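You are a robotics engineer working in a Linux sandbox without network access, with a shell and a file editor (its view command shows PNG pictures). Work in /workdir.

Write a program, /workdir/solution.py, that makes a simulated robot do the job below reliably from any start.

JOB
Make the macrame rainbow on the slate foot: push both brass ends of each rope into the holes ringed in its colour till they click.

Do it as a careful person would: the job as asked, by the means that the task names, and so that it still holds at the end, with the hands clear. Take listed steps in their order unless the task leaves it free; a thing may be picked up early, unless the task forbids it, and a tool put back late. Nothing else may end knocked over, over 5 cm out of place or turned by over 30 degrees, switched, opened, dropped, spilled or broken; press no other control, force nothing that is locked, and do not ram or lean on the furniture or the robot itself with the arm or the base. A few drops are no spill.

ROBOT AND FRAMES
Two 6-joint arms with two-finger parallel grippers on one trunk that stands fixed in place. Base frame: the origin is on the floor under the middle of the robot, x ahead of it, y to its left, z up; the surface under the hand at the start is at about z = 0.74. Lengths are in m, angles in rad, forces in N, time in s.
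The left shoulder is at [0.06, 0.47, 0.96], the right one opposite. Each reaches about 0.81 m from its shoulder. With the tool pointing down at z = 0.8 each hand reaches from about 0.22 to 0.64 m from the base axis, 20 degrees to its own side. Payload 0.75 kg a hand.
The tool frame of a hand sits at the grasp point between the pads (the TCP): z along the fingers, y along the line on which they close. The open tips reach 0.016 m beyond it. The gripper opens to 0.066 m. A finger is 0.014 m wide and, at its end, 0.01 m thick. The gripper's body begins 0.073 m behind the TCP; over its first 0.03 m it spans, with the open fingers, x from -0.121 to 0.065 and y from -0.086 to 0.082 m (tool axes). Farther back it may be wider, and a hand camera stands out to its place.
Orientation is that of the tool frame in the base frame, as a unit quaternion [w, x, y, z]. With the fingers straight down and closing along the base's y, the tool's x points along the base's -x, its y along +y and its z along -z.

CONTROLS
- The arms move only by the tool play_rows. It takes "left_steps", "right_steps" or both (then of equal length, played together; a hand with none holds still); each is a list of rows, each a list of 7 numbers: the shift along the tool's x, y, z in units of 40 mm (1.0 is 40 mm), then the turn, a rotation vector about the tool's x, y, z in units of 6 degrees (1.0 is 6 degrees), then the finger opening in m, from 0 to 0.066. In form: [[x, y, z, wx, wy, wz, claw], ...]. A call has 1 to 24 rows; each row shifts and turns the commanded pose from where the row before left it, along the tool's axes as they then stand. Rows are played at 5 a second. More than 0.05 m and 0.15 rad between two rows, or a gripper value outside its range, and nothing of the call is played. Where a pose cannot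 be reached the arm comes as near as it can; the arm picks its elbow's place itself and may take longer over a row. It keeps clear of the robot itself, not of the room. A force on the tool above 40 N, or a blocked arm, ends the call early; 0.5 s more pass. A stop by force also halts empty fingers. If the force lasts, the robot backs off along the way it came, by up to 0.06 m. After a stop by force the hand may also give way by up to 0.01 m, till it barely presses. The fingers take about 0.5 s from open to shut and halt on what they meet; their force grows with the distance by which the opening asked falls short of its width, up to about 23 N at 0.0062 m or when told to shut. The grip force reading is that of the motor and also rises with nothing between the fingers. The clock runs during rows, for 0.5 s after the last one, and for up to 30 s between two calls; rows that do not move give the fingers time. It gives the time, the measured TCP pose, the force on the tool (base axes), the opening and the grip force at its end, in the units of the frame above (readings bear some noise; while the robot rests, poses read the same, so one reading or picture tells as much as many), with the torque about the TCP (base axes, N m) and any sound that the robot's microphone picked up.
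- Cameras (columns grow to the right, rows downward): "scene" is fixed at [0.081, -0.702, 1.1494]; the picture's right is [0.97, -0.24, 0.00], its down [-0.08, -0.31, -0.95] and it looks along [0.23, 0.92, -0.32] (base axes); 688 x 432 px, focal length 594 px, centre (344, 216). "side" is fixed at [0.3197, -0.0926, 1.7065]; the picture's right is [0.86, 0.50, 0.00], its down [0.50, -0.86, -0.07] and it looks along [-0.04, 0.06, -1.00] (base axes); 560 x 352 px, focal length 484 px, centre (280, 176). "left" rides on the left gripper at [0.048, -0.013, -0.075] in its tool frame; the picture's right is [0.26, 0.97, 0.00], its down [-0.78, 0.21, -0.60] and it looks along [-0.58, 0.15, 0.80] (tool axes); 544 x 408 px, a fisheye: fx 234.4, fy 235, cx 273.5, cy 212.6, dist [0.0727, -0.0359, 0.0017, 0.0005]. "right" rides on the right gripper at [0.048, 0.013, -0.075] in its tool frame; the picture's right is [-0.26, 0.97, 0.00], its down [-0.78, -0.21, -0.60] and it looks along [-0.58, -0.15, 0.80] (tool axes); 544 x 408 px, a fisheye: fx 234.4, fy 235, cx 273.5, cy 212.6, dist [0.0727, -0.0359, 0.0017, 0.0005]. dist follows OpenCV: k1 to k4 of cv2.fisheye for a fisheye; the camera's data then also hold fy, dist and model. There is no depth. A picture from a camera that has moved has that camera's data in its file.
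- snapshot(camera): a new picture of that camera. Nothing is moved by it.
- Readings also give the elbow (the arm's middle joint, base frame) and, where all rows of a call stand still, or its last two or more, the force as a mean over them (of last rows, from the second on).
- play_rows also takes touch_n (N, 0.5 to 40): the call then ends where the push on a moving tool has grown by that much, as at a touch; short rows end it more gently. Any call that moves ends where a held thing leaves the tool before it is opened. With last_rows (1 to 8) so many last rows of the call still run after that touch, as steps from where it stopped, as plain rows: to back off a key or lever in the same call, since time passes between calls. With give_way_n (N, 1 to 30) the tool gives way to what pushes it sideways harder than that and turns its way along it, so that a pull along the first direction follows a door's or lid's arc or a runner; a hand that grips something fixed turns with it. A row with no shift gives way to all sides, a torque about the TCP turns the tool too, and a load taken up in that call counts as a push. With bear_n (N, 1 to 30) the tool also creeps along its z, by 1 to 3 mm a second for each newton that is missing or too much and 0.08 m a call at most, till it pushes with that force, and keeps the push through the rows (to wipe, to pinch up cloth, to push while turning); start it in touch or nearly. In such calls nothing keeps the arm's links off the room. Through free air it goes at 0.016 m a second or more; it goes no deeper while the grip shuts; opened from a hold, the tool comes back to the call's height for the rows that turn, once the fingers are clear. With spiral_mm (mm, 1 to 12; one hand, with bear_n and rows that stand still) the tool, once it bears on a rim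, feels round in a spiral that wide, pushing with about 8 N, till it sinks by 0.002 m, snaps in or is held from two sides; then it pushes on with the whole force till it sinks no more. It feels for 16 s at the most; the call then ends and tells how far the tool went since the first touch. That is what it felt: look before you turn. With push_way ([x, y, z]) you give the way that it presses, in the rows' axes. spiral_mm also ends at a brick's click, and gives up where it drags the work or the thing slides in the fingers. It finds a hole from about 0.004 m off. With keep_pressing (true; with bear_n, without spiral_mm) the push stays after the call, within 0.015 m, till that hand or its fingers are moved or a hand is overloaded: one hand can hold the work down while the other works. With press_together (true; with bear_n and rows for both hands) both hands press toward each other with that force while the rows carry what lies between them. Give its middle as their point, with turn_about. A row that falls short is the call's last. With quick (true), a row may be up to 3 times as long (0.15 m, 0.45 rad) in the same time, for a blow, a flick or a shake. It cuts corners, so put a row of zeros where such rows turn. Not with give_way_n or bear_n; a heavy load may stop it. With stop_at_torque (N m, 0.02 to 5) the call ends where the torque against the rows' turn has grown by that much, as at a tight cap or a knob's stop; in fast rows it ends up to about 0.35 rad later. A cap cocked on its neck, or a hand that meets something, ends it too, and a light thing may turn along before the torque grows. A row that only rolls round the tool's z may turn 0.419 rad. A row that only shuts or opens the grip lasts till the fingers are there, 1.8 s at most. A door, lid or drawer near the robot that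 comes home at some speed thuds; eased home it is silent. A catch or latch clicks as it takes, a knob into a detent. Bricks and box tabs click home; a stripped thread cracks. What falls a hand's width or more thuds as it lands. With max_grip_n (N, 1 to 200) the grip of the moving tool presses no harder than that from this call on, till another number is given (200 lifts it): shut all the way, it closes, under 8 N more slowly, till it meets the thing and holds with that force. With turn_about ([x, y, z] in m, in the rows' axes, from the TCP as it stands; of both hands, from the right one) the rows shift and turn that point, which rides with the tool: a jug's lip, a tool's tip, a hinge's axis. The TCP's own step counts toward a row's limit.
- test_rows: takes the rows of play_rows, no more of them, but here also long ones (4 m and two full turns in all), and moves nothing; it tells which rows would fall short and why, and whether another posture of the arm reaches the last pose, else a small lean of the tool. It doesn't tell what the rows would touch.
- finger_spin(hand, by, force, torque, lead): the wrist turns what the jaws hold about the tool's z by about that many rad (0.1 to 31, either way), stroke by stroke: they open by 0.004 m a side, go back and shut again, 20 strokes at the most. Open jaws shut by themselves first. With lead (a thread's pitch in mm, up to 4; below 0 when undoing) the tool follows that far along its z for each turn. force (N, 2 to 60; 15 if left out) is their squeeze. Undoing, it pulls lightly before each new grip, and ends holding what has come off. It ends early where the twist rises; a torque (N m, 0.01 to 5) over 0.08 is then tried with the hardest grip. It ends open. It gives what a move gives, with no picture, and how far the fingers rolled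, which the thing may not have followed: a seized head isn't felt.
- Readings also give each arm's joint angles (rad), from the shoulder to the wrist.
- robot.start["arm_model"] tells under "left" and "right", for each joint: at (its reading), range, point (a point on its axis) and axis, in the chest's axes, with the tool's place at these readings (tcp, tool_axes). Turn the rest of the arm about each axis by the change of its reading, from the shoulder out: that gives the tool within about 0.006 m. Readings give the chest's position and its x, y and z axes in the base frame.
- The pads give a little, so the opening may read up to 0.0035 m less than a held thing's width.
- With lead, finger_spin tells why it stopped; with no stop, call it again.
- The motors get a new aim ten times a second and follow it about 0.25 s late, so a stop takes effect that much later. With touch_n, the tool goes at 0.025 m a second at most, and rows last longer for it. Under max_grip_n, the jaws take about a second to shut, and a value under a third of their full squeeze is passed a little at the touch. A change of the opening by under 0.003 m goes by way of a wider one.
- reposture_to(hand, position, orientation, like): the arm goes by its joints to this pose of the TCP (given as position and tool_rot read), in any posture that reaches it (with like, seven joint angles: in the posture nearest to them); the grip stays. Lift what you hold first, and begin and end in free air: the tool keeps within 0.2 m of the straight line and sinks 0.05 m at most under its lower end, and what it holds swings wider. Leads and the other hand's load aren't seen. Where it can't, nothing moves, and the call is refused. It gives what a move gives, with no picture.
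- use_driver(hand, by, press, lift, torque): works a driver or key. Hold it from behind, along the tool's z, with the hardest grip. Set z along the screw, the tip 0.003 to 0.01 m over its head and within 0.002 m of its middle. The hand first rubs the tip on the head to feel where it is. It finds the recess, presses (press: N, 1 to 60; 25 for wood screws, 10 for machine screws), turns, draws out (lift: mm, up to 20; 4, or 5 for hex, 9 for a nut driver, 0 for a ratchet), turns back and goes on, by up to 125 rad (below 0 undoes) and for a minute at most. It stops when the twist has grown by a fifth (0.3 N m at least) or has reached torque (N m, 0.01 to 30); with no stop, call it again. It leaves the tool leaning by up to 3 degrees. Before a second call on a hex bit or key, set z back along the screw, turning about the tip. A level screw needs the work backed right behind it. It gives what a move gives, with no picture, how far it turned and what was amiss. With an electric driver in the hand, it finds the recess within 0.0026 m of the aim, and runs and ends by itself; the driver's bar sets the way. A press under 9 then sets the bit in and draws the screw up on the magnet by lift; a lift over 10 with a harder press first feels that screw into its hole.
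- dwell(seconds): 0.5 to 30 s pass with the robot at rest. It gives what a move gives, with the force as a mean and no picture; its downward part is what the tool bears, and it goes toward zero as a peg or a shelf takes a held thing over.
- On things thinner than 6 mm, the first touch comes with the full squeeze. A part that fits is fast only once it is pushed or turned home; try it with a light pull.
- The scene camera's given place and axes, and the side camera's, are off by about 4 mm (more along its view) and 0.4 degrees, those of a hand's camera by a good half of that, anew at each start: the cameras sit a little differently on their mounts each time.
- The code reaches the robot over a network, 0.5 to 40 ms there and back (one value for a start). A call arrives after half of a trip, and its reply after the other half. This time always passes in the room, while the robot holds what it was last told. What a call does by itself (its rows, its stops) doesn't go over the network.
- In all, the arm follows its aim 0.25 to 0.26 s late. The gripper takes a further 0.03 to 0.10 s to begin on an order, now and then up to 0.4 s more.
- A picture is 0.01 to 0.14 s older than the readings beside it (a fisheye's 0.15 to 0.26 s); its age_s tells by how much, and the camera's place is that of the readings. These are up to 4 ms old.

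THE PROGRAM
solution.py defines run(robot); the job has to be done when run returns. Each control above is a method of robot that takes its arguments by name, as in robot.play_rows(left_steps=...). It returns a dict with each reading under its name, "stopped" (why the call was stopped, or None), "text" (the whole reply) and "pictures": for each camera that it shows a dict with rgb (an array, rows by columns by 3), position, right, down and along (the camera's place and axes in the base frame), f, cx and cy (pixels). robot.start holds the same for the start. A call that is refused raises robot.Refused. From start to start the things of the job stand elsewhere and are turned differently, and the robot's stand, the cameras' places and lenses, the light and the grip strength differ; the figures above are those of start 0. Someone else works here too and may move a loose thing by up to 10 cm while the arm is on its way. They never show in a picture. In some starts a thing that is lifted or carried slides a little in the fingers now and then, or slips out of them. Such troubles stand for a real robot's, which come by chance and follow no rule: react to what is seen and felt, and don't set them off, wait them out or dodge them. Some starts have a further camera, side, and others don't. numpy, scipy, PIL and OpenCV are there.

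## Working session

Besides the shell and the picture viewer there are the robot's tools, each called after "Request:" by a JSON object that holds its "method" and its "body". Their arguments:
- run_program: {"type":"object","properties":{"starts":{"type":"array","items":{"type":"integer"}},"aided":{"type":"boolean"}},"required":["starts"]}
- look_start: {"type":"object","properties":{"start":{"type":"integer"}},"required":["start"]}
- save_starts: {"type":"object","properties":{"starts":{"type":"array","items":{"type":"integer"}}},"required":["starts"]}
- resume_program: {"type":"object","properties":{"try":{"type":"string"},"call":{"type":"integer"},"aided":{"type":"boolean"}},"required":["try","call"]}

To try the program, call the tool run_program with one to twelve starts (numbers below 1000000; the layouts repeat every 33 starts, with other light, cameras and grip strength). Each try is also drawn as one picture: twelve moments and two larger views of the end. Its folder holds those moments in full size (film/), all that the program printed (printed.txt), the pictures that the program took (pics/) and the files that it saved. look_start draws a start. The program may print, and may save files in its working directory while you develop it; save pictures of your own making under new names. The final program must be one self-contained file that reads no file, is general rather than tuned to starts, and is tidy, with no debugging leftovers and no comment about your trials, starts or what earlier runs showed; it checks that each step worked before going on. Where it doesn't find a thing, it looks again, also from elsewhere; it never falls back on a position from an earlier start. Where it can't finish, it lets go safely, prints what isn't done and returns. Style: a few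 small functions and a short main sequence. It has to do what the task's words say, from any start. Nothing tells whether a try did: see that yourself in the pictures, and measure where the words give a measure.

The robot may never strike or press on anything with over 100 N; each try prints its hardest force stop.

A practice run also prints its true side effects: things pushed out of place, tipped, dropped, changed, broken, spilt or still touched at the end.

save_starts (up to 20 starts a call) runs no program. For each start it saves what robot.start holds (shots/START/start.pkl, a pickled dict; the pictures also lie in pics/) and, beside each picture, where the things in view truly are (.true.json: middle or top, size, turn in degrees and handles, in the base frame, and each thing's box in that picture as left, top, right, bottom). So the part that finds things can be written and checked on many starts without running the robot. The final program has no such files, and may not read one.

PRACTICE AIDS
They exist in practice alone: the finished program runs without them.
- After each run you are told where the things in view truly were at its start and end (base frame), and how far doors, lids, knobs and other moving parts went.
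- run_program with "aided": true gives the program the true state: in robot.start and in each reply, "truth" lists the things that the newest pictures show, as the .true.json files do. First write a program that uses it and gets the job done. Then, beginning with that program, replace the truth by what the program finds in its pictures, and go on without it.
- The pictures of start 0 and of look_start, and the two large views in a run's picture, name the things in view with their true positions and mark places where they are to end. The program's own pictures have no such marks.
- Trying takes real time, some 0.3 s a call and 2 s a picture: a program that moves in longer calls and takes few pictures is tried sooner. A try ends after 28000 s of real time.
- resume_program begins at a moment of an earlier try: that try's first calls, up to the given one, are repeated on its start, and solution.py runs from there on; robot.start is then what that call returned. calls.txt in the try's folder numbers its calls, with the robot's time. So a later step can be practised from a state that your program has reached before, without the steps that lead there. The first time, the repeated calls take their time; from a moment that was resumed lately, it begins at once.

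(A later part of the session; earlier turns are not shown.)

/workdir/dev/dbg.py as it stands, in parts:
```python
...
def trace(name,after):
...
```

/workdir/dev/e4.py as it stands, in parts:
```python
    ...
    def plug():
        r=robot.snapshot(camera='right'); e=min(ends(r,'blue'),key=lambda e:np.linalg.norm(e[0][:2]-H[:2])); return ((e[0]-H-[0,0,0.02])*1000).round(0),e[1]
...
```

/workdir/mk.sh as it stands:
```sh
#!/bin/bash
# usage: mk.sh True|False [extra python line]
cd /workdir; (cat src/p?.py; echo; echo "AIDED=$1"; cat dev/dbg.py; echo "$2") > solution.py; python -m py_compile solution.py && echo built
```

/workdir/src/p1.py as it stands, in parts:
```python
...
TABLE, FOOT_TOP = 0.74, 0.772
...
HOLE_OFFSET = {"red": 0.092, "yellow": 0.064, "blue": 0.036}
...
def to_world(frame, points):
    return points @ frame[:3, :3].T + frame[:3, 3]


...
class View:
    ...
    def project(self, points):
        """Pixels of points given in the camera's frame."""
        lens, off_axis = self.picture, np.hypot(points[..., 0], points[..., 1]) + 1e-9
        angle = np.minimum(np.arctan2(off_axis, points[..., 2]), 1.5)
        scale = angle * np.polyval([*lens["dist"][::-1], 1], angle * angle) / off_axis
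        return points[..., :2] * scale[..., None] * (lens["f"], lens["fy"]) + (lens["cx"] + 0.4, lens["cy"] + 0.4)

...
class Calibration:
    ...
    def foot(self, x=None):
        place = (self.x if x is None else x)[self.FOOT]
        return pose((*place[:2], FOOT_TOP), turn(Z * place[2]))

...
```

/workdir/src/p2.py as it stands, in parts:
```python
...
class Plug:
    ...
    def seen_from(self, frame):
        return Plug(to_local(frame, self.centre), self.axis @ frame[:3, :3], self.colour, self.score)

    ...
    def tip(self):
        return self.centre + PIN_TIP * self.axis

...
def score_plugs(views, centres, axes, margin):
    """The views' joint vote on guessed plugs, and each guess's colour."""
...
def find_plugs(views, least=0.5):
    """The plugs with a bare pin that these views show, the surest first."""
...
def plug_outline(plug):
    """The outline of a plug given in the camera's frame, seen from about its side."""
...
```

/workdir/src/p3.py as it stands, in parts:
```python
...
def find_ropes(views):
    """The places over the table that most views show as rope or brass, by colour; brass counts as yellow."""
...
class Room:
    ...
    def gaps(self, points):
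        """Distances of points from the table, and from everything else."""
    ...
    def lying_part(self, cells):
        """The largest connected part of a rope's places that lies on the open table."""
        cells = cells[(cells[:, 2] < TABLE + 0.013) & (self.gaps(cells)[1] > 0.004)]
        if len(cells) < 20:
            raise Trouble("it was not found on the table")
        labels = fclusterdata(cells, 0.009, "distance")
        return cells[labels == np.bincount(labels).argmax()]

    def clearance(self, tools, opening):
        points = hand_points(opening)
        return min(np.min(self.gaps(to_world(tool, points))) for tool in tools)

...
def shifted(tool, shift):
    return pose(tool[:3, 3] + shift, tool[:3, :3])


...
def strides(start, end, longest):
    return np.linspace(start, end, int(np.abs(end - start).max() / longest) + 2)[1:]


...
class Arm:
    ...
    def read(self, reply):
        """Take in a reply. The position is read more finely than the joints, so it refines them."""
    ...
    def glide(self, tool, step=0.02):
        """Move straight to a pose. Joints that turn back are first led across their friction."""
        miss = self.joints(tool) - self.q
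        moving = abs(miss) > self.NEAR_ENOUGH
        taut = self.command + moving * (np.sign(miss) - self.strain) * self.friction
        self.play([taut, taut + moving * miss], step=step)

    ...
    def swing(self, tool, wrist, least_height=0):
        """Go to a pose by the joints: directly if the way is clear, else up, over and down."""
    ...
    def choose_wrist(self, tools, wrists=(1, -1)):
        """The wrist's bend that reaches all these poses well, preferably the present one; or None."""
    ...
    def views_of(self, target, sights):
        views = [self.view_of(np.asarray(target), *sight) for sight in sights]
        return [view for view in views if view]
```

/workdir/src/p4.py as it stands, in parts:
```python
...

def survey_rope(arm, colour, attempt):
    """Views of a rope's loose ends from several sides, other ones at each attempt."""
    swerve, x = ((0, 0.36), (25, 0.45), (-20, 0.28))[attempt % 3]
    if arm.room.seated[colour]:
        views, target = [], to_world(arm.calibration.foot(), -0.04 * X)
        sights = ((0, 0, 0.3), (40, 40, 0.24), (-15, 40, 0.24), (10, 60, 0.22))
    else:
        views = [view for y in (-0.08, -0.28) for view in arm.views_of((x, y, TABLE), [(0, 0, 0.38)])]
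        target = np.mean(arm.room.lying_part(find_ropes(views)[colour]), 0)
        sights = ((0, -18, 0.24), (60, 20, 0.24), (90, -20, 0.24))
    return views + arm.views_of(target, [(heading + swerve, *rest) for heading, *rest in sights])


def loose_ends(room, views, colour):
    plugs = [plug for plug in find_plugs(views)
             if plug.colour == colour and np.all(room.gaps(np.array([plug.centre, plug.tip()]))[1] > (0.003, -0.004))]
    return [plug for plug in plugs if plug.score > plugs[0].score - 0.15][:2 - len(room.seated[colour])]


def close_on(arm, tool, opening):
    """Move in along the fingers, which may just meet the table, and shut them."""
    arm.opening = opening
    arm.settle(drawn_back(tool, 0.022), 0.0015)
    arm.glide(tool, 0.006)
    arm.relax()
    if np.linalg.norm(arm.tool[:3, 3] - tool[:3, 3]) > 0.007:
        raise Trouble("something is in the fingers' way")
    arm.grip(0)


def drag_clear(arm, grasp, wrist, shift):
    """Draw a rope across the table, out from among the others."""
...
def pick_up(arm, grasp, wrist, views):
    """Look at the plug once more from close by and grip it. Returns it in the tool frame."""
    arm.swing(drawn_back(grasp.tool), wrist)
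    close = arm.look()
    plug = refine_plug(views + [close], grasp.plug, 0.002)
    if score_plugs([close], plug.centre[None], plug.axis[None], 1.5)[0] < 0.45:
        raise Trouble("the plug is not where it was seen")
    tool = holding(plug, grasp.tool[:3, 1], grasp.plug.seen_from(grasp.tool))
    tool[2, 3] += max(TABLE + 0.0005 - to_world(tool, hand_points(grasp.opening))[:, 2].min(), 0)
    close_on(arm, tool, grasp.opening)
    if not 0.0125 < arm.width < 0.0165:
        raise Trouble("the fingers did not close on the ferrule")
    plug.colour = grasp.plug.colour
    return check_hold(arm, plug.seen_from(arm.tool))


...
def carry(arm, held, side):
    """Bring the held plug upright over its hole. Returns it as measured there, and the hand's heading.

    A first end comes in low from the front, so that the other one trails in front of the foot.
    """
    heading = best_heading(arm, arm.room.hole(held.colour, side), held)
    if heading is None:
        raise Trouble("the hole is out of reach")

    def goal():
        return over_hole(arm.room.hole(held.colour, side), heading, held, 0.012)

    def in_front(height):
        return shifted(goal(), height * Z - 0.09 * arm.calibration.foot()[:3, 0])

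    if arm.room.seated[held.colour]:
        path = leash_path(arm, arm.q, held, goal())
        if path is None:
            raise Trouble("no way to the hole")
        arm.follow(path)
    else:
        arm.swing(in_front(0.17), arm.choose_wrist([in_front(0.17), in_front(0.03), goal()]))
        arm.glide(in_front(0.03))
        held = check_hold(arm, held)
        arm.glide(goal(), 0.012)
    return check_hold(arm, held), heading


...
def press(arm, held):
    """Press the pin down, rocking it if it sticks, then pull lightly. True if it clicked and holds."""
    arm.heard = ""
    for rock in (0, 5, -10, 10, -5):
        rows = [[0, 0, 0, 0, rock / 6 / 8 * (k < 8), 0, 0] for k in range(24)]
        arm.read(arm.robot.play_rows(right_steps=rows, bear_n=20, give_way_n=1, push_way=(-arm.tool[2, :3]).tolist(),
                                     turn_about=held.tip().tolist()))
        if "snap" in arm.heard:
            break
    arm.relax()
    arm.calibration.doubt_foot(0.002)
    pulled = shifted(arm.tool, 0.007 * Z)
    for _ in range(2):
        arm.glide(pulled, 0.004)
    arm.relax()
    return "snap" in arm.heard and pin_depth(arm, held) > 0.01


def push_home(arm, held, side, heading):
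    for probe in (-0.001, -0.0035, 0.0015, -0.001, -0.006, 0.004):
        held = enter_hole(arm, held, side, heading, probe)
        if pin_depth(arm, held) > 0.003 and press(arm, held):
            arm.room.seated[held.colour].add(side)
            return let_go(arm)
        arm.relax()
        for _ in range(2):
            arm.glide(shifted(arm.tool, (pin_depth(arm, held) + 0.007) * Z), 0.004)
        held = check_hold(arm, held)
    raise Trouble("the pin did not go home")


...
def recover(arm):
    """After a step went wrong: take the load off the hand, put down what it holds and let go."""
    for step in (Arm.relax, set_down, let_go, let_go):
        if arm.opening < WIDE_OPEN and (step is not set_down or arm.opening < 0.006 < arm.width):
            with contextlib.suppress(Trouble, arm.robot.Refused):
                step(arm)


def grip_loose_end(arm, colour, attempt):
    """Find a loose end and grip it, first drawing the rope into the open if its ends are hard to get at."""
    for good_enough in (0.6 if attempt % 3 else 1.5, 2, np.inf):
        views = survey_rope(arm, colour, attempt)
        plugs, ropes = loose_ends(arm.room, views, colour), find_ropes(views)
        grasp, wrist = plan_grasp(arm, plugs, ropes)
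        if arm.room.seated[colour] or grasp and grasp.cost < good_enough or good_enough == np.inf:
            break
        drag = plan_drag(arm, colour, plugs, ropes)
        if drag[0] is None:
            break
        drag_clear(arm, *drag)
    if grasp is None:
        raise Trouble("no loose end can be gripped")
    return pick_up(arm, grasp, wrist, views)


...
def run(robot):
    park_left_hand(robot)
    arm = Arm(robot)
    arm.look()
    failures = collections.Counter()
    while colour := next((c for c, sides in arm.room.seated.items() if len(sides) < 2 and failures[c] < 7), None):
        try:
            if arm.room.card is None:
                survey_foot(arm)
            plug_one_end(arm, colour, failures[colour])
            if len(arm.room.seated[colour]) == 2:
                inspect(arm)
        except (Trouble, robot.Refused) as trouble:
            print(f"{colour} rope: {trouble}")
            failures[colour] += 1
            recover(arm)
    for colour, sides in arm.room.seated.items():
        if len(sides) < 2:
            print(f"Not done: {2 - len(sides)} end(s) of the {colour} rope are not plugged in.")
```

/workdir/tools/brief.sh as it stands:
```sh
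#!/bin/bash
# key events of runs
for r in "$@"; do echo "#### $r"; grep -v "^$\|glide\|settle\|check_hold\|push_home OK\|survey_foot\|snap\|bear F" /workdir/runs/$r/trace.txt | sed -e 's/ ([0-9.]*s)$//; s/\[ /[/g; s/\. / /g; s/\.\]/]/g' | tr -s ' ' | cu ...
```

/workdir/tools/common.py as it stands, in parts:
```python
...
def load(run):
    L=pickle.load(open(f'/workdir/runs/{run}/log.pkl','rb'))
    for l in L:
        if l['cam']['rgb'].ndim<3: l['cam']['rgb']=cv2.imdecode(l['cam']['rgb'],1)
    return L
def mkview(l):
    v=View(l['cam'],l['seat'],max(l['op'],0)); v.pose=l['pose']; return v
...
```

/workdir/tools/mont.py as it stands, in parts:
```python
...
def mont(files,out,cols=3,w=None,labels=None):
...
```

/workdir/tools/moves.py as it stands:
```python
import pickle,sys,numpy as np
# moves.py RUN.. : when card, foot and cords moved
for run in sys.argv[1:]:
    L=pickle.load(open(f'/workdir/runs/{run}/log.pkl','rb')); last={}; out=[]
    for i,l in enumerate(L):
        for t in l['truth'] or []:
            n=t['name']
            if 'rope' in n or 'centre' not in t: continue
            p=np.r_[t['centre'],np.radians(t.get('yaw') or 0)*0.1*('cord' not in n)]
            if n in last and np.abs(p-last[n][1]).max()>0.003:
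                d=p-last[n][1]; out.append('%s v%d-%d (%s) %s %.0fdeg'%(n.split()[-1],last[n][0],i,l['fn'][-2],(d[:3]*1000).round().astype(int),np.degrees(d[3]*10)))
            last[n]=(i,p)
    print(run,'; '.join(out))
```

```bash
cd /workdir && python - <<'E'
s=open('src/p4.py').read()
old=s[s.index("def survey_rope("):s.index("def close_on(")]
new='''def survey_rope(arm, colour, attempt):
    """Views of a rope's loose ends from several sides, other ones at each attempt."""
    swerve, x = ((0, 0.28), (25, 0.33), (-20, 0.24))[attempt % 3]
    if arm.room.seated[colour]:
        place = HOLE_OFFSET[colour] * np.array([-1 - 5 * (0.28 - x), min(arm.room.seated[colour]) / 2, 0])
        views, target = [], to_world(arm.calibration.foot(), place)
        sights = ((0, 0, 0.3), (40, 40, 0.24), (-15, 40, 0.24), (10, 60, 0.22))
    else:
        views = [view for y in (-0.05, -0.2, -0.35) for view in arm.views_of((x, y, TABLE), [(0, 0, 0.38)])]
        target = np.mean(arm.room.lying_part(find_ropes(views)[colour]), 0)
        sights = ((0, -18, 0.24), (60, 20, 0.24), (90, -20, 0.24))
    return views + arm.views_of(target, [(heading + swerve, *rest) for heading, *rest in sights])


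def loose_ends(room, views, colour):
    plugs = [plug for plug in find_plugs(views)
             if plug.colour == colour and np.all(room.gaps(np.array([plug.centre, plug.tip()]))[1] > (0.003, -0.004))]
    return [plug for plug in plugs if plug.score > plugs[0].score - 0.15][:2 - len(room.seated[colour])]


def find_ends(arm, colour, attempt):
    """A rope's loose ends and the views that show them; doubtful ones are looked at from closer by."""
    views = survey_rope(arm, colour, attempt)
    plugs = loose_ends(arm.room, views, colour)
    if plugs and plugs[0].score < 0.75:
        views += arm.views_of(np.mean([plug.centre for plug in plugs], 0), [(0, 10, 0.19), (60, 30, 0.19)])
        plugs = loose_ends(arm.room, views, colour)
    return plugs, views


'''
s=s.replace(old,new)
s=s.replace('''        views = survey_rope(arm, colour, attempt)
        plugs, ropes = loose_ends(arm.room, views, colour), find_ropes(views)
''','''        plugs, views = find_ends(arm, colour, attempt)
        ropes = find_ropes(views)
''')
s=s.replace('''    if score_plugs([close], plug.centre[None], plug.axis[None], 1.5)[0] < 0.45:
''','''    if (score_plugs([close], plug.centre[None], plug.axis[None], 1.5)[0] < 0.45
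            or np.linalg.norm(plug.centre - grasp.plug.centre) > 0.006):
''')
s=s.replace('''    def in_front(height):
        return shifted(goal(), height * Z - 0.09 * arm.calibration.foot()[:3, 0])
''','''    def way_in(aside):
        front = [shifted(goal(), arm.calibration.foot()[:3, :3] @ (-0.09, aside, height)) for height in (0.17, 0.03)]
        return [*front, goal()]

    def tightness(aside):
        tools = way_in(aside)
        between = [tool for first, second in zip(tools, tools[1:]) for tool in strides(first, second, 0.02)]
        return max(0.008 - arm.room.clearance(between[:-1], 0.015), 0) + 0.03 * abs(aside)
''')
s=s.replace('''        arm.swing(in_front(0.17), arm.choose_wrist([in_front(0.17), in_front(0.03), goal()]))
        arm.glide(in_front(0.03))
''','''        high, low, _ = tools = way_in(min(np.arange(0, 0.1, 0.015) * -side, key=tightness))
        arm.swing(high, arm.choose_wrist(tools))
        arm.glide(low)
''')
s=s.replace('''    arm.heard = ""
    for rock in''','''    for rock in''')
s=s.replace('''    for probe in (-0.001, -0.0035, 0.0015, -0.001, -0.006, 0.004):
''','''    for probe in (-0.001, -0.0035, 0.0015, -0.001, -0.006, 0.004):
        arm.heard = ""
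''')
s=s.replace("failures[c] < 7","failures[c] < 10")
open('src/p4.py','w').write(s)
E
./mk.sh True "G['max']=8"
```

```text
built
```

Request:
{"method": "run_program", "body": {"starts": [5,0,6,4,17,8,16,21,15,3,1,13], "aided": true}}

```text
start 5: the program ran to its end; ended at 374 s after 268 calls; force stops 0; side effects: none; picture: runs/028_start5/film.png
truly, at the start (base frame, m): blue rope middle [0.395, -0.128, 0.747]; blue rope brass end middle [0.351, -0.082, 0.748], turned 24.0 degrees; blue rope brass end middle [0.388, -0.065, 0.748], turned -154.0 degrees; yellow rope middle [0.29, -0.044, 0.747]; yellow rope brass end middle [0.277, 0.042, 0.748], turned -17.0 degrees; yellow rope brass end middle [0.316, 0.034, 0.748], turned 170.0 degrees; red rope middle [0.219, -0.093, 0.747]; red rope brass end middle [0.199, 0.009, 0.748], turned 8.0 degrees; red rope brass end middle [0.238, 0.014, 0.748], turned -173.0 degrees; rainbow picture card middle [0.466, 0.168, 0.803], turned -96.0 degrees; slate rainbow foot middle [0.488, -0.136, 0.756], turned -96.0 degrees; maroon cord middle [0.616, 0.048, 0.741]; white cord middle [0.616, -0.238, 0.741]
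truly, at the end (base frame, m): blue rope middle [0.395, -0.128, 0.747]; blue rope brass end middle [0.351, -0.082, 0.748], turned 22.0 degrees; blue rope brass end middle [0.388, -0.065, 0.748], turned -154.0 degrees; yellow rope middle [0.298, -0.033, 0.747]; yellow rope brass end middle [0.273, 0.053, 0.748], turned -3.0 degrees; yellow rope brass end middle [0.323, 0.046, 0.748], turned 172.0 degrees; red rope middle [0.506, -0.164, 0.838]; red rope brass end middle [0.495, -0.046, 0.778], turned -7.0 degrees; red rope brass end middle [0.496, -0.289, 0.752], turned -143.0 degrees; slate rainbow foot middle [0.486, -0.137, 0.756], turned -95.0 degrees; white cord middle [0.616, -0.238, 0.741]; rainbow picture card middle [0.466, 0.168, 0.803], turned -96.0 degrees; maroon cord middle [0.616, 0.048, 0.741]
SEATED {'red': {1}, 'yellow': set(), 'blue': set()}

start 0: the program ran to its end; ended at 873 s after 604 calls; force stops 1, the hardest at 40 N; side effects: none; picture: runs/028_start0/film.png
truly, at the start (base frame, m): blue rope middle [0.357, -0.038, 0.747]; blue rope brass end middle [0.352, 0.025, 0.748], turned -15.0 degrees; blue rope brass end middle [0.391, 0.016, 0.748], turned 168.0 degrees; yellow rope middle [0.242, -0.026, 0.757]; yellow rope brass end middle [0.26, 0.057, 0.748], turned -114.0 degrees; yellow rope brass end middle [0.305, 0.031, 0.748], turned 157.0 degrees; red rope middle [0.247, -0.117, 0.753]; red rope brass end middle [0.198, -0.015, 0.748], turned -154.0 degrees; red rope brass end middle [0.264, -0.019, 0.748], turned 178.0 degrees; rainbow picture card middle [0.504, 0.179, 0.803], turned -79.0 degrees; slate rainbow foot middle [0.508, -0.08, 0.756], turned -107.0 degrees; maroon cord middle [0.616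, 0.048, 0.741]; white cord middle [0.616, -0.238, 0.741]
truly, at the end (base frame, m): blue rope middle [0.501, -0.069, 0.84]; blue rope brass end middle [0.522, -0.111, 0.789], turned -5.0 degrees; blue rope brass end middle [0.514, -0.047, 0.778], turned -1.0 degrees; yellow rope middle [0.503, -0.083, 0.856]; yellow rope brass end middle [0.485, -0.142, 0.778], turned -46.0 degrees; yellow rope brass end middle [0.523, -0.02, 0.778], turned -21.0 degrees; red rope middle [0.502, -0.078, 0.875]; red rope brass end middle [0.477, -0.168, 0.78], turned 15.0 degrees; red rope brass end middle [0.53, 0.007, 0.778], turned 3.0 degrees; slate rainbow foot middle [0.503, -0.081, 0.756], turned -107.0 degrees; rainbow picture card middle [0.504, 0.179, 0.803], turned -79.0 degrees; maroon cord middle [0.616, 0.048, 0.741]; white cord middle [0.616, -0.238, 0.741]
SEATED {'red': {1, -1}, 'yellow': {1, -1}, 'blue': {1}}

start 6: the program ran to its end; ended at 787 s after 544 calls; force stops 0; side effects: none; picture: runs/028_start6/film.png
truly, at the start (base frame, m): blue rope middle [0.346, -0.134, 0.747]; blue rope brass end middle [0.337, -0.071, 0.748], turned 178.0 degrees; blue rope brass end middle [0.377, -0.079, 0.748], turned 169.0 degrees; yellow rope middle [0.283, -0.161, 0.753]; yellow rope brass end middle [0.265, -0.079, 0.748], turned -136.0 degrees; yellow rope brass end middle [0.305, -0.079, 0.748], turned -107.0 degrees; red rope middle [0.253, -0.107, 0.747]; red rope brass end middle [0.221, -0.006, 0.748], turned 7.0 degrees; red rope brass end middle [0.26, -0.001, 0.748], turned -174.0 degrees; rainbow picture card middle [0.46, 0.148, 0.803], turned -108.0 degrees; white cord middle [0.616, -0.288, 0.741]; slate rainbow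 foot middle [0.49, -0.129, 0.756], turned -68.0 degrees; maroon cord middle [0.616, -0.002, 0.741]
truly, at the end (base frame, m): blue rope middle [0.481, -0.133, 0.838]; blue rope brass end middle [0.494, -0.167, 0.778], turned 13.0 degrees; blue rope brass end middle [0.467, -0.102, 0.778], turned 30.0 degrees; yellow rope middle [0.476, -0.138, 0.858]; yellow rope brass end middle [0.505, -0.193, 0.778], turned 31.0 degrees; yellow rope brass end middle [0.456, -0.076, 0.778], turned 28.0 degrees; red rope middle [0.486, -0.131, 0.877]; red rope brass end middle [0.516, -0.219, 0.778], turned 43.0 degrees; red rope brass end middle [0.445, -0.051, 0.778], turned 25.0 degrees; slate rainbow foot middle [0.48, -0.135, 0.756], turned -67.0 degrees; rainbow picture card middle [0.46, 0.148, 0.803], turned -108.0 degrees; maroon cord middle [0.616, -0.002, 0.741]; white cord middle [0.616, -0.288, 0.741]
SEATED {'red': {1, -1}, 'yellow': {1, -1}, 'blue': {1, -1}}

start 4: the program ran to its end; ended at 840 s after 576 calls; force stops 0; side effects: none; picture: runs/028_start4/film.png
truly, at the start (base frame, m): blue rope middle [0.315, -0.069, 0.768]; blue rope brass end middle [0.375, -0.047, 0.749], turned 154.0 degrees; blue rope brass end middle [0.37, -0.103, 0.749], turned 171.0 degrees; yellow rope middle [0.319, -0.085, 0.747]; yellow rope brass end middle [0.296, -0.003, 0.748], turned 1.0 degrees; yellow rope brass end middle [0.338, 0.0, 0.748], turned 86.0 degrees; red rope middle [0.215, -0.076, 0.747]; red rope brass end middle [0.2, 0.029, 0.748], turned -1.0 degrees; red rope brass end middle [0.24, 0.027, 0.748], turned 177.0 degrees; slate rainbow foot middle [0.488, -0.061, 0.756], turned -88.0 degrees; rainbow picture card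 middle [0.513, 0.193, 0.803], turned -81.0 degrees; white cord middle [0.616, -0.238, 0.741]
truly, at the end (base frame, m): blue rope middle [0.48, -0.065, 0.838]; blue rope brass end middle [0.481, -0.1, 0.778], turned -9.0 degrees; blue rope brass end middle [0.482, -0.028, 0.778], turned 6.0 degrees; yellow rope middle [0.481, -0.064, 0.858]; yellow rope brass end middle [0.48, -0.127, 0.779], turned -5.0 degrees; yellow rope brass end middle [0.482, 0.0, 0.778], turned 7.0 degrees; red rope middle [0.485, -0.064, 0.877]; red rope brass end middle [0.48, -0.155, 0.778], turned 3.0 degrees; red rope brass end middle [0.482, 0.028, 0.779], turned 5.0 degrees; slate rainbow foot middle [0.481, -0.064, 0.756], turned -91.0 degrees; rainbow picture card middle [0.513, 0.193, 0.803], turned -81.0 degrees; maroon cord middle [0.616, 0.048, 0.741]; white cord middle [0.616, -0.238, 0.741]
SEATED {'red': {1, -1}, 'yellow': {1, -1}, 'blue': {1, -1}}

start 17: the program ran to its end; ended at 799 s after 551 calls; force stops 0; side effects: none; picture: runs/028_start17/film.png
truly, at the start (base frame, m): blue rope middle [0.316, 0.078, 0.747]; blue rope brass end middle [0.315, 0.012, 0.749], turned -35.0 degrees; blue rope brass end middle [0.264, 0.036, 0.748], turned -34.0 degrees; yellow rope middle [0.313, -0.015, 0.747]; yellow rope brass end middle [0.313, 0.068, 0.748], turned -10.0 degrees; yellow rope brass end middle [0.355, 0.06, 0.748], turned -93.0 degrees; red rope middle [0.262, -0.108, 0.747]; red rope brass end middle [0.188, -0.033, 0.748], turned 36.0 degrees; red rope brass end middle [0.221, -0.01, 0.748], turned -148.0 degrees; slate rainbow foot middle [0.475, -0.072, 0.756], turned -92.0 degrees; rainbow picture card middle [0.475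, 0.193, 0.803], turned -60.0 degrees; white cord middle [0.616, -0.188, 0.741]
truly, at the end (base frame, m): blue rope middle [0.465, -0.076, 0.838]; blue rope brass end middle [0.465, -0.111, 0.778], turned -15.0 degrees; blue rope brass end middle [0.468, -0.04, 0.778], turned 11.0 degrees; yellow rope middle [0.465, -0.081, 0.858]; yellow rope brass end middle [0.464, -0.139, 0.779], turned -14.0 degrees; yellow rope brass end middle [0.469, -0.012, 0.779], turned 12.0 degrees; red rope middle [0.476, -0.077, 0.877]; red rope brass end middle [0.463, -0.167, 0.779], turned 29.0 degrees; red rope brass end middle [0.47, 0.016, 0.778], turned -1.0 degrees; slate rainbow foot middle [0.467, -0.076, 0.756], turned -92.0 degrees; rainbow picture card middle [0.475, 0.193, 0.803], turned -60.0 degrees; maroon cord middle [0.616, 0.098, 0.741]; white cord middle [0.616, -0.188, 0.741]
SEATED {'red': {1, -1}, 'yellow': {1, -1}, 'blue': {1, -1}}

start 8: the program ran to its end; ended at 579 s after 413 calls; force stops 0; side effects: none; picture: runs/028_start8/film.png
truly, at the start (base frame, m): blue rope middle [0.353, -0.089, 0.747]; blue rope brass end middle [0.333, -0.028, 0.748], turned -117.0 degrees; blue rope brass end middle [0.373, -0.028, 0.748], turned -179.0 degrees; yellow rope middle [0.331, -0.036, 0.752]; yellow rope brass end middle [0.311, 0.045, 0.748], turned 3.0 degrees; yellow rope brass end middle [0.351, 0.047, 0.748], turned -177.0 degrees; red rope middle [0.258, -0.115, 0.747]; red rope brass end middle [0.203, -0.025, 0.748], turned 22.0 degrees; red rope brass end middle [0.24, -0.011, 0.748], turned -160.0 degrees; rainbow picture card middle [0.488, 0.177, 0.803], turned -107.0 degrees; slate rainbow foot middle [0.461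, -0.093, 0.756], turned -99.0 degrees; maroon cord middle [0.616, 0.048, 0.741]; white cord middle [0.616, -0.238, 0.741]
truly, at the end (base frame, m): blue rope middle [0.453, -0.096, 0.838]; blue rope brass end middle [0.447, -0.131, 0.779], turned -23.0 degrees; blue rope brass end middle [0.459, -0.061, 0.778], turned -2.0 degrees; yellow rope middle [0.447, -0.097, 0.857]; yellow rope brass end middle [0.442, -0.159, 0.778], turned -10.0 degrees; yellow rope brass end middle [0.464, -0.033, 0.778], turned -3.0 degrees; red rope middle [0.463, -0.097, 0.877]; red rope brass end middle [0.438, -0.186, 0.779], turned 23.0 degrees; red rope brass end middle [0.468, -0.006, 0.779], turned -5.0 degrees; slate rainbow foot middle [0.453, -0.096, 0.756], turned -99.0 degrees; rainbow picture card middle [0.488, 0.177, 0.803], turned -107.0 degrees; maroon cord middle [0.616, 0.048, 0.741]; white cord middle [0.616, -0.238, 0.741]
SEATED {'red': {1, -1}, 'yellow': {1, -1}, 'blue': {1, -1}}

start 16: the program ran to its end; ended at 300 s after 210 calls; force stops 0; side effects: none; picture: runs/028_start16/film.png
truly, at the start (base frame, m): blue rope middle [0.325, -0.173, 0.747]; blue rope brass end middle [0.345, -0.113, 0.748], turned -38.0 degrees; blue rope brass end middle [0.377, -0.136, 0.748], turned 145.0 degrees; yellow rope middle [0.321, -0.066, 0.747]; yellow rope brass end middle [0.347, 0.014, 0.748], turned -41.0 degrees; yellow rope brass end middle [0.381, -0.006, 0.748], turned 152.0 degrees; red rope middle [0.15, -0.105, 0.743]; red rope brass end middle [0.194, -0.01, 0.748], turned -113.0 degrees; red rope brass end middle [0.227, -0.033, 0.748], turned 144.0 degrees; rainbow picture card middle [0.475, 0.197, 0.803], turned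 -84.0 degrees; slate rainbow foot middle [0.5, -0.063, 0.756], turned -76.0 degrees; white cord middle [0.616, -0.238, 0.741]
truly, at the end (base frame, m): blue rope middle [0.325, -0.173, 0.747]; blue rope brass end middle [0.345, -0.113, 0.748], turned -38.0 degrees; blue rope brass end middle [0.377, -0.136, 0.748], turned 145.0 degrees; yellow rope middle [0.321, -0.066, 0.747]; yellow rope brass end middle [0.347, 0.014, 0.748], turned -41.0 degrees; yellow rope brass end middle [0.381, -0.006, 0.748], turned 152.0 degrees; red rope middle [0.15, -0.105, 0.743]; red rope brass end middle [0.194, -0.01, 0.748], turned -113.0 degrees; red rope brass end middle [0.227, -0.033, 0.748], turned 144.0 degrees; slate rainbow foot middle [0.5, -0.063, 0.756], turned -76.0 degrees; rainbow picture card middle [0.475, 0.197, 0.803], turned -84.0 degrees
SEATED {'red': set(), 'yellow': set(), 'blue': set()}

start 21: the program ran to its end; ended at 244 s after 180 calls; force stops 0; side effects: none; picture: runs/028_start21/film.png
truly, at the start (base frame, m): blue rope middle [0.332, -0.016, 0.747]; blue rope brass end middle [0.328, 0.048, 0.748], turned -149.0 degrees; blue rope brass end middle [0.361, 0.034, 0.748], turned 159.0 degrees; yellow rope middle [0.261, -0.141, 0.747]; yellow rope brass end middle [0.268, -0.062, 0.748], turned -24.0 degrees; yellow rope brass end middle [0.289, -0.062, 0.748], turned 175.0 degrees; red rope middle [0.214, -0.022, 0.747]; red rope brass end middle [0.202, 0.083, 0.748], turned -2.0 degrees; red rope brass end middle [0.241, 0.081, 0.748], turned 175.0 degrees; rainbow picture card middle [0.447, 0.208, 0.803], turned -97.0 degrees; slate rainbow foot middle [0.473, -0.062, 0.756], turned -76.0 degrees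; maroon cord middle [0.616, 0.048, 0.741]; white cord middle [0.616, -0.238, 0.741]
truly, at the end (base frame, m): blue rope middle [0.332, -0.016, 0.747]; blue rope brass end middle [0.328, 0.048, 0.748], turned -158.0 degrees; blue rope brass end middle [0.362, 0.034, 0.748], turned 159.0 degrees; yellow rope middle [0.267, -0.151, 0.747]; yellow rope brass end middle [0.273, -0.065, 0.748], turned -136.0 degrees; yellow rope brass end middle [0.33, -0.087, 0.748], turned 151.0 degrees; red rope middle [0.54, -0.182, 0.847]; red rope brass end middle [0.474, -0.206, 0.754], turned 71.0 degrees; red rope brass end middle [0.493, -0.153, 0.778], turned 43.0 degrees; slate rainbow foot middle [0.472, -0.063, 0.756], turned -77.0 degrees; white cord middle [0.616, -0.238, 0.741]; maroon cord middle [0.616, 0.048, 0.741]; rainbow picture card middle [0.447, 0.208, 0.803], turned -97.0 degrees
SEATED {'red': {-1}, 'yellow': set(), 'blue': set()}

start 15: the program ran to its end; ended at 700 s after 482 calls; force stops 0; side effects: none; picture: runs/028_start15/film.png
truly, at the start (base frame, m): blue rope middle [0.319, -0.036, 0.747]; blue rope brass end middle [0.335, 0.026, 0.748], turned -127.0 degrees; blue rope brass end middle [0.369, 0.004, 0.748], turned 148.0 degrees; yellow rope middle [0.364, -0.129, 0.76]; yellow rope brass end middle [0.385, -0.202, 0.749], turned -34.0 degrees; yellow rope brass end middle [0.426, -0.184, 0.749], turned -20.0 degrees; red rope middle [0.278, -0.047, 0.758]; red rope brass end middle [0.193, 0.016, 0.748], turned 38.0 degrees; red rope brass end middle [0.223, 0.044, 0.749], turned -4.0 degrees; slate rainbow foot middle [0.493, -0.115, 0.756], turned -78.0 degrees; rainbow picture card middle [0.506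, 0.149, 0.803], turned -87.0 degrees; maroon cord middle [0.616, 0.048, 0.741]; white cord middle [0.616, -0.238, 0.741]
truly, at the end (base frame, m): blue rope middle [0.485, -0.119, 0.838]; blue rope brass end middle [0.491, -0.154, 0.779], turned -26.0 degrees; blue rope brass end middle [0.477, -0.085, 0.778], turned 12.0 degrees; yellow rope middle [0.488, -0.112, 0.855]; yellow rope brass end middle [0.471, -0.057, 0.778], turned -164.0 degrees; yellow rope brass end middle [0.496, -0.182, 0.778], turned -178.0 degrees; red rope middle [0.504, -0.117, 0.851]; red rope brass end middle [0.466, -0.03, 0.778], turned 34.0 degrees; red rope brass end middle [0.502, -0.209, 0.778], turned 36.0 degrees; slate rainbow foot middle [0.484, -0.119, 0.756], turned -79.0 degrees; rainbow picture card middle [0.506, 0.149, 0.803], turned -87.0 degrees; maroon cord middle [0.616, 0.048, 0.741]; white cord middle [0.616, -0.238, 0.741]
SEATED {'red': {1, -1}, 'yellow': {1, -1}, 'blue': {1, -1}}

start 3: the program ran to its end; ended at 312 s after 237 calls; force stops 0; side effects: none; picture: runs/028_start3/film.png
truly, at the start (base frame, m): blue rope middle [0.361, -0.104, 0.747]; blue rope brass end middle [0.373, -0.042, 0.748], turned -31.0 degrees; blue rope brass end middle [0.408, -0.061, 0.748], turned 152.0 degrees; yellow rope middle [0.273, -0.009, 0.747]; yellow rope brass end middle [0.283, 0.078, 0.748], turned -106.0 degrees; yellow rope brass end middle [0.321, 0.06, 0.748], turned -135.0 degrees; red rope middle [0.249, -0.322, 0.753]; red rope brass end middle [0.338, -0.266, 0.749], turned -9.0 degrees; red rope brass end middle [0.335, -0.325, 0.749], turned 26.0 degrees; rainbow picture card middle [0.431, 0.202, 0.803], turned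 -104.0 degrees; slate rainbow foot middle [0.504, -0.08, 0.756], turned -95.0 degrees; maroon cord middle [0.616, 0.048, 0.741]; white cord middle [0.616, -0.238, 0.741]
truly, at the end (base frame, m): blue rope middle [0.361, -0.104, 0.747]; blue rope brass end middle [0.373, -0.042, 0.748], turned -31.0 degrees; blue rope brass end middle [0.408, -0.061, 0.748], turned 152.0 degrees; yellow rope middle [0.273, -0.009, 0.747]; yellow rope brass end middle [0.283, 0.078, 0.748], turned -106.0 degrees; yellow rope brass end middle [0.321, 0.06, 0.748], turned -135.0 degrees; red rope middle [0.551, 0.046, 0.843]; red rope brass end middle [0.474, 0.059, 0.754], turned 130.0 degrees; red rope brass end middle [0.512, 0.012, 0.778], turned -173.0 degrees; slate rainbow foot middle [0.504, -0.08, 0.756], turned -94.0 degrees; rainbow picture card middle [0.431, 0.202, 0.803], turned -104.0 degrees; maroon cord middle [0.616, 0.048, 0.741]; white cord middle [0.616, -0.238, 0.741]
SEATED {'red': {1}, 'yellow': set(), 'blue': set()}

start 1: the program ran to its end; ended at 737 s after 540 calls; force stops 0; side effects: none; picture: runs/028_start1/film.png
truly, at the start (base frame, m): blue rope middle [0.316, -0.084, 0.747]; blue rope brass end middle [0.315, -0.022, 0.748], turned -149.0 degrees; blue rope brass end middle [0.355, -0.033, 0.748], turned 162.0 degrees; yellow rope middle [0.3, -0.176, 0.75]; yellow rope brass end middle [0.274, -0.08, 0.748], turned 176.0 degrees; yellow rope brass end middle [0.384, -0.127, 0.75], turned 119.0 degrees; red rope middle [0.173, -0.249, 0.746]; red rope brass end middle [0.193, -0.146, 0.748], turned -103.0 degrees; red rope brass end middle [0.23, -0.16, 0.748], turned 158.0 degrees; rainbow picture card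 middle [0.468, 0.118, 0.803], turned -110.0 degrees; slate rainbow foot middle [0.448, -0.142, 0.756], turned -95.0 degrees; maroon cord middle [0.616, -0.002, 0.741]; white cord middle [0.616, -0.288, 0.741]
truly, at the end (base frame, m): blue rope middle [0.437, -0.162, 0.843]; blue rope brass end middle [0.433, -0.182, 0.78], turned -28.0 degrees; blue rope brass end middle [0.46, -0.121, 0.79], turned -24.0 degrees; yellow rope middle [0.433, -0.144, 0.856]; yellow rope brass end middle [0.43, -0.209, 0.78], turned -24.0 degrees; yellow rope brass end middle [0.446, -0.083, 0.778], turned -30.0 degrees; red rope middle [0.447, -0.147, 0.877]; red rope brass end middle [0.426, -0.237, 0.779], turned 19.0 degrees; red rope brass end middle [0.449, -0.055, 0.778], turned -5.0 degrees; slate rainbow foot middle [0.438, -0.146, 0.756], turned -97.0 degrees; rainbow picture card middle [0.468, 0.118, 0.803], turned -110.0 degrees; white cord middle [0.616, -0.288, 0.741]; maroon cord middle [0.616, -0.002, 0.741]
SEATED {'red': {1, -1}, 'yellow': {1, -1}, 'blue': {-1}}

start 13: the program ran to its end; ended at 776 s after 536 calls; force stops 0; side effects: none; picture: runs/028_start13/film.png
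truly, at the start (base frame, m): blue rope middle [0.382, -0.002, 0.747]; blue rope brass end middle [0.338, 0.044, 0.748], turned 24.0 degrees; blue rope brass end middle [0.374, 0.062, 0.748], turned -154.0 degrees; yellow rope middle [0.291, -0.096, 0.747]; yellow rope brass end middle [0.284, -0.012, 0.748], turned -18.0 degrees; yellow rope brass end middle [0.323, -0.017, 0.748], turned 175.0 degrees; red rope middle [0.198, -0.035, 0.747]; red rope brass end middle [0.217, 0.069, 0.748], turned -19.0 degrees; red rope brass end middle [0.254, 0.054, 0.748], turned 158.0 degrees; rainbow picture card middle [0.464, 0.206, 0.803], turned -94.0 degrees; slate rainbow foot middle [0.46, -0.058, 0.756], turned -84.0 degrees; maroon cord middle [0.616, 0.048, 0.741]; white cord middle [0.616, -0.238, 0.741]
truly, at the end (base frame, m): blue rope middle [0.454, -0.062, 0.838]; blue rope brass end middle [0.455, -0.098, 0.778], turned 2.0 degrees; blue rope brass end middle [0.448, -0.027, 0.778], turned -22.0 degrees; yellow rope middle [0.449, -0.062, 0.858]; yellow rope brass end middle [0.457, -0.126, 0.778], turned -5.0 degrees; yellow rope brass end middle [0.445, 0.001, 0.779], turned 26.0 degrees; red rope middle [0.46, -0.062, 0.877]; red rope brass end middle [0.46, -0.153, 0.779], turned 10.0 degrees; red rope brass end middle [0.443, 0.029, 0.778], turned -13.0 degrees; slate rainbow foot middle [0.451, -0.062, 0.756], turned -85.0 degrees; rainbow picture card middle [0.464, 0.206, 0.803], turned -94.0 degrees; maroon cord middle [0.616, 0.048, 0.741]; white cord middle [0.616, -0.238, 0.741]
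SEATED {'red': {1, -1}, 'yellow': {1, -1}, 'blue': {1, -1}}
```

```bash
cd /workdir && cat > tools/trouble.sh <<'E'
#!/bin/bash
# troubles of runs, each with the view number that follows
for r in "$@"; do echo "#### $r"; grep -A3 "rope: \|Error\|Not done" /workdir/runs/$r/trace.txt | grep "rope: \|Error\|Not done\|recover" | sed -e 's/ recover.*//; s/ rope:/:/' | tr '\n' ' ' | cut -c1-900; echo; done
E
chmod +x tools/trouble.sh; tools/trouble.sh $(cd runs; ls -d 028*); python tools/moves.py $(cd runs; ls -d 028*) | cut -c1-300
```

```text
#### 028_start0
red: the arm fell short: stopped in row 1 (right hand): the force on the tool passed its limit at 40 N (the readings are from after the stop); the commanded pose is now the measured one [58 91s v11] yellow: something is in the fingers' way [361 555s v66] blue: no loose end can be gripped [518 769s v96] blue: no loose end can be gripped [540 796s v100] blue: no loose end can be gripped [554 813s v104] blue: no loose end can be gripped [568 829s v108] blue: no loose end can be gripped [590 856s v112] blue: no loose end can be gripped [604 873s v116] 

#### 028_start1
blue: no loose end can be gripped [449 625s v82] blue: no loose end can be gripped [462 640s v85] blue: no loose end can be gripped [477 660s v89] blue: no loose end can be gripped [488 673s v92] blue: no loose end can be gripped [501 688s v95] blue: no loose end can be gripped [516 709s v99] blue: no loose end can be gripped [527 722s v102] blue: no loose end can be gripped [540 737s v105] 

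#### 028_start13

#### 028_start15
red: something is in the fingers' way [55 86s v11] yellow: no loose end can be gripped [267 380s v51] yellow: no loose end can be gripped [284 402s v55] 

#### 028_start16
red: it was not found on the table [39 44s v11] red: no loose end can be gripped [58 76s v17] red: it was not found on the table [87 118s v25] red: it was not found on the table [116 161s v33] red: no loose end can be gripped [135 190s v39] red: it was not found on the table [162 232s v47] red: it was not found on the table [191 274s v55] red: no loose end can be gripped [210 300s v61] 

#### 028_start17
yellow: something is in the fingers' way [179 255s v34] 

#### 028_start21
red: no loose end can be gripped [85 112s v19] red: no loose end can be gripped [102 134s v23] red: no loose end can be gripped [113 153s v26] red: no loose end can be gripped [124 168s v29] red: no loose end can be gripped [141 190s v33] red: no loose end can be gripped [152 208s v36] red: no loose end can be gripped [163 223s v39] red: no loose end can be gripped [180 244s v43] 

#### 028_start3
red: no loose end can be gripped [110 144s v22] red: no loose end can be gripped [139 180s v28] red: no loose end can be gripped [149 197s v31] red: no loose end can be gripped [159 212s v34] red: no loose end can be gripped [188 247s v40] red: no loose end can be gripped [198 263s v43] red: no loose end can be gripped [208 276s v46] red: no loose end can be gripped [237 312s v52] 

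#### 028_start4
red: the plug is not where it was seen [47 61s v12] yellow: the plug is not where it was seen [281 412s v57] 

#### 028_start5
red: something is in the fingers' way [48 57s v10] red: no loose end can be gripped [186 269s v36] red: no loose end can be gripped [198 286s v39] red: no loose end can be gripped [209 300s v42] red: no loose end can be gripped [227 323s v46] red: no loose end can be gripped [239 338s v49] red: no loose end can be gripped [250 352s v52] red: no loose end can be gripped [268 374s v56] 

#### 028_start6
red: out of reach red: no way to the hole [148 209s v29] red: no way to the hole [179 255s v36] yellow: something is in the fingers' way [274 390s v54] 

#### 028_start8

028_start0 
028_start1 foot v38-39 (views_of) [-2 -1  0] -2deg; foot v63-64 (views_of) [-3 -1  0] -1deg
028_start13 
028_start15 foot v89-90 (views_of) [-2 -1  0] -2deg
028_start16 
028_start17 foot v68-69 (views_of) [-2  0  0] 2deg
028_start21 
028_start3 
028_start4 
028_start5 
028_start6 foot v45-46 (views_of) [-2 -2  0] -2deg; foot v69-70 (views_of) [-2 -1  0] 2deg; foot v102-103 (views_of) [-3 -2  0] 2deg
028_start8 
```

```bash
cd /workdir && cat > tools/multi.py <<'E'
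exec(open('/workdir/tools/common.py').read())
# multi.py cols width RUN:i,j RUN:k ...
ims=[];labs=[]
for a in sys.argv[3:]:
    run,idx=a.split(':'); L=load(run)
    for i in idx.split(','):
        l=L[int(i)]; im=l['cam']['rgb'][...,::-1].copy()
        if 'held' in l:
            v=mkview(l); p=Plug(*l['held'])
            for x,y in v.project(plug_outline(p.seen_from(l['seat']))[0]): cv2.circle(im,(int(x+.5),int(y+.5)),1,(0,255,0),-1)
        ims.append(im[:340]); labs.append(run.split('start')[1]+':'+i)
mont(ims,'/workdir/view/a.png',int(sys.argv[1]),int(sys.argv[2]),labs)
E
tools/brief.sh 028_start5 028_start21 028_start3 | grep -v "plan_grasp none\|recover\|no loose" | cut -c1-140; python tools/multi.py 4 440 028_start5:29,31,33,35 028_start21:12,14,16,18 028_start3:13,15,17,19
```

```text
#### 028_start5
[32 29s v9] loose_ends red 0.76@[232 3 752][-0.1 1 -0.1]
[32 29s v9] plan_grasp cost 1.45 at [232 3 752] (foot [-264 112 -20]) ax [-0.05 1 -0.07] z [-0.41 0.39 -0.82] op 0.021 wrist 1
[39 43s v10] refine_plug moved [1.2 2.5 -5 ] score 0.76 close 0.88
red rope: something is in the fingers' way
[66 74s v16] loose_ends red 0.76@[233 6 749][-0.1 1 -0 ] 0.68@[192 3 748][-0.1 1 -0 ]
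[66 74s v16] plan_grasp cost 3.18 at [233 6 749] (foot [-264 115 -23]) ax [-0.05 1 -0.02] z [-0.34 0.44 -0.83] op 0.021 wrist 1
[66 74s v16] plan_drag cost 0.96 at [216 -168 748] (foot [-260 -60 -24]) ax [-0.97 -0.23 -0 ] z [-0.49 -0.11 -0.87] op 0.029 wrist 1 shift [
[83 124s v16] drag_clear done
[102 140s v22] loose_ends red 0.67@[285 -240 748][-0.4 0.9 -0 ]
[110 154s v24] loose_ends red 0.77@[285 -240 748][-0.4 0.9 -0 ] 0.68@[402 -232 748][0.2 1 -0 ]
[110 154s v24] plan_grasp cost 0.15 at [285 -240 748] (foot [-182 -122 -24]) ax [-0.38 0.92 -0.01] z [-0.17 0.42 -0.89] op 0.029 wrist 1
[115 172s v25] refine_plug moved [-0.1 -0.1 0.2] score 0.81 close 0.83
[126 187s v26] pick_up held [3.6 0 12.5] ang 61 fit 0.61 w 0.0145
[134 197s v28] lift_out side 1
[140 206s v30] carry heading -0 held [4.6 0.5 10.4] ang 69 fit 0.82
[160 235s v32] enter_hole probe -1.0 depth 4.4 tip [0.8 92.1 -4.4]
[165 245s v32] press True depth 23.4
[186 269s v36] loose_ends red 
[198 286s v39] loose_ends red 
[209 300s v42] loose_ends red 
[227 323s v46] loose_ends red 
[239 338s v49] loose_ends red 
[250 352s v52] loose_ends red 
[268 374s v56] loose_ends red 
SEATED {'red': {1}, 'yellow': set(), 'blue': set()}
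#### 028_start21
[32 31s v9] loose_ends red 0.86@[249 76 749][0.1 1 -0 ]
[32 31s v9] plan_grasp cost 1.30 at [249 76 749] (foot [-192 189 -23]) ax [0.08 1 -0.02] z [-0.33 0.48 -0.81] op 0.021 wrist 1
[39 48s v10] refine_plug moved [0.4 0.6 -1.7] score 0.86 close 0.83
[44 55s v11] pick_up held [1.1 -0.3 21.4] ang 59 fit 0.59 w 0.0140
[52 65s v13] lift_out side -1
[58 74s v15] carry heading 0 held [1.5 0.2 20.7] ang 66 fit 0.82
[64 83s v16] enter_hole probe -1.0 depth 4.4 tip [ 1 -92.5 -4.4]
[69 93s v16] press True depth 24.1
[85 112s v19] loose_ends red 
[102 134s v23] loose_ends red 0.79@[487 -204 761][-0.6 -0.1 -0.8]
[113 153s v26] loose_ends red 
[124 168s v29] loose_ends red 
[141 190s v33] loose_ends red 0.78@[486 -204 761][-0.6 -0.1 -0.8]
[152 208s v36] loose_ends red 
[163 223s v39] loose_ends red 
[180 244s v43] loose_ends red 0.78@[487 -204 761][-0.6 -0.1 -0.8]
SEATED {'red': {-1}, 'yellow': set(), 'blue': set()}
#### 028_start3
[31 28s v9] loose_ends red 0.82@[332 -274 748][0.7 0.7 -0 ] 0.81@[328 -326 753][0.9 -0 -0.4]
[31 28s v9] plan_grasp cost 0.00 at [328 -326 753] (foot [-154 -258 -19]) ax [0.92 -0.04 -0.38] z [0.1 -0.19 -0.98] op 0.029 wrist 1
[35 39s v10] refine_plug moved [0.4 -0 -0.6] score 0.90 close 0.91
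[40 46s v11] pick_up held [4.9 -0.2 12.8] ang 72 fit 0.30 w 0.0143
[50 59s v13] lift_out side 1
[56 68s v15] carry heading 12 held [6.1 0.3 8.8] ang 66 fit 0.79
[68 86s v16] enter_hole probe -1.0 depth -0.5 tip [1.4 95.2 0.5]
[89 115s v19] enter_hole probe -3.5 depth 3.2 tip [-2.8 91.9 -3.2]
[94 125s v19] press True depth 12.9
[110 144s v22] loose_ends red 0.76@[478 59 760][-0.7 -0.3 -0.6]
[127 164s v26] loose_ends red 0.73@[478 58 760][-0.6 -0.2 -0.7]
[139 180s v28] loose_ends red 0.84@[478 58 760][-0.6 -0.2 -0.7]
[149 197s v31] loose_ends red 0.82@[478 58 760][-0.7 -0.3 -0.6]
[159 212s v34] loose_ends red 0.78@[478 58 760][-0.7 -0.3 -0.7]
[176 231s v38] loose_ends red 0.73@[479 58 760][-0.7 -0.3 -0.7]
[188 247s v40] loose_ends red 0.84@[478 58 760][-0.7 -0.3 -0.7]
[198 263s v43] loose_ends red 0.81@[478 58 760][-0.7 -0.3 -0.6]
[208 276s v46] loose_ends red 0.77@[478 58 760][-0.7 -0.3 -0.7]
[225 297s v50] loose_ends red 0.68@[478 58 760][-0.7 -0.3 -0.7]
[237 312s v52] loose_ends red 0.80@[478 58 760][-0.7 -0.2 -0.7]
SEATED {'red': {1}, 'yellow': set(), 'blue': set()}
```

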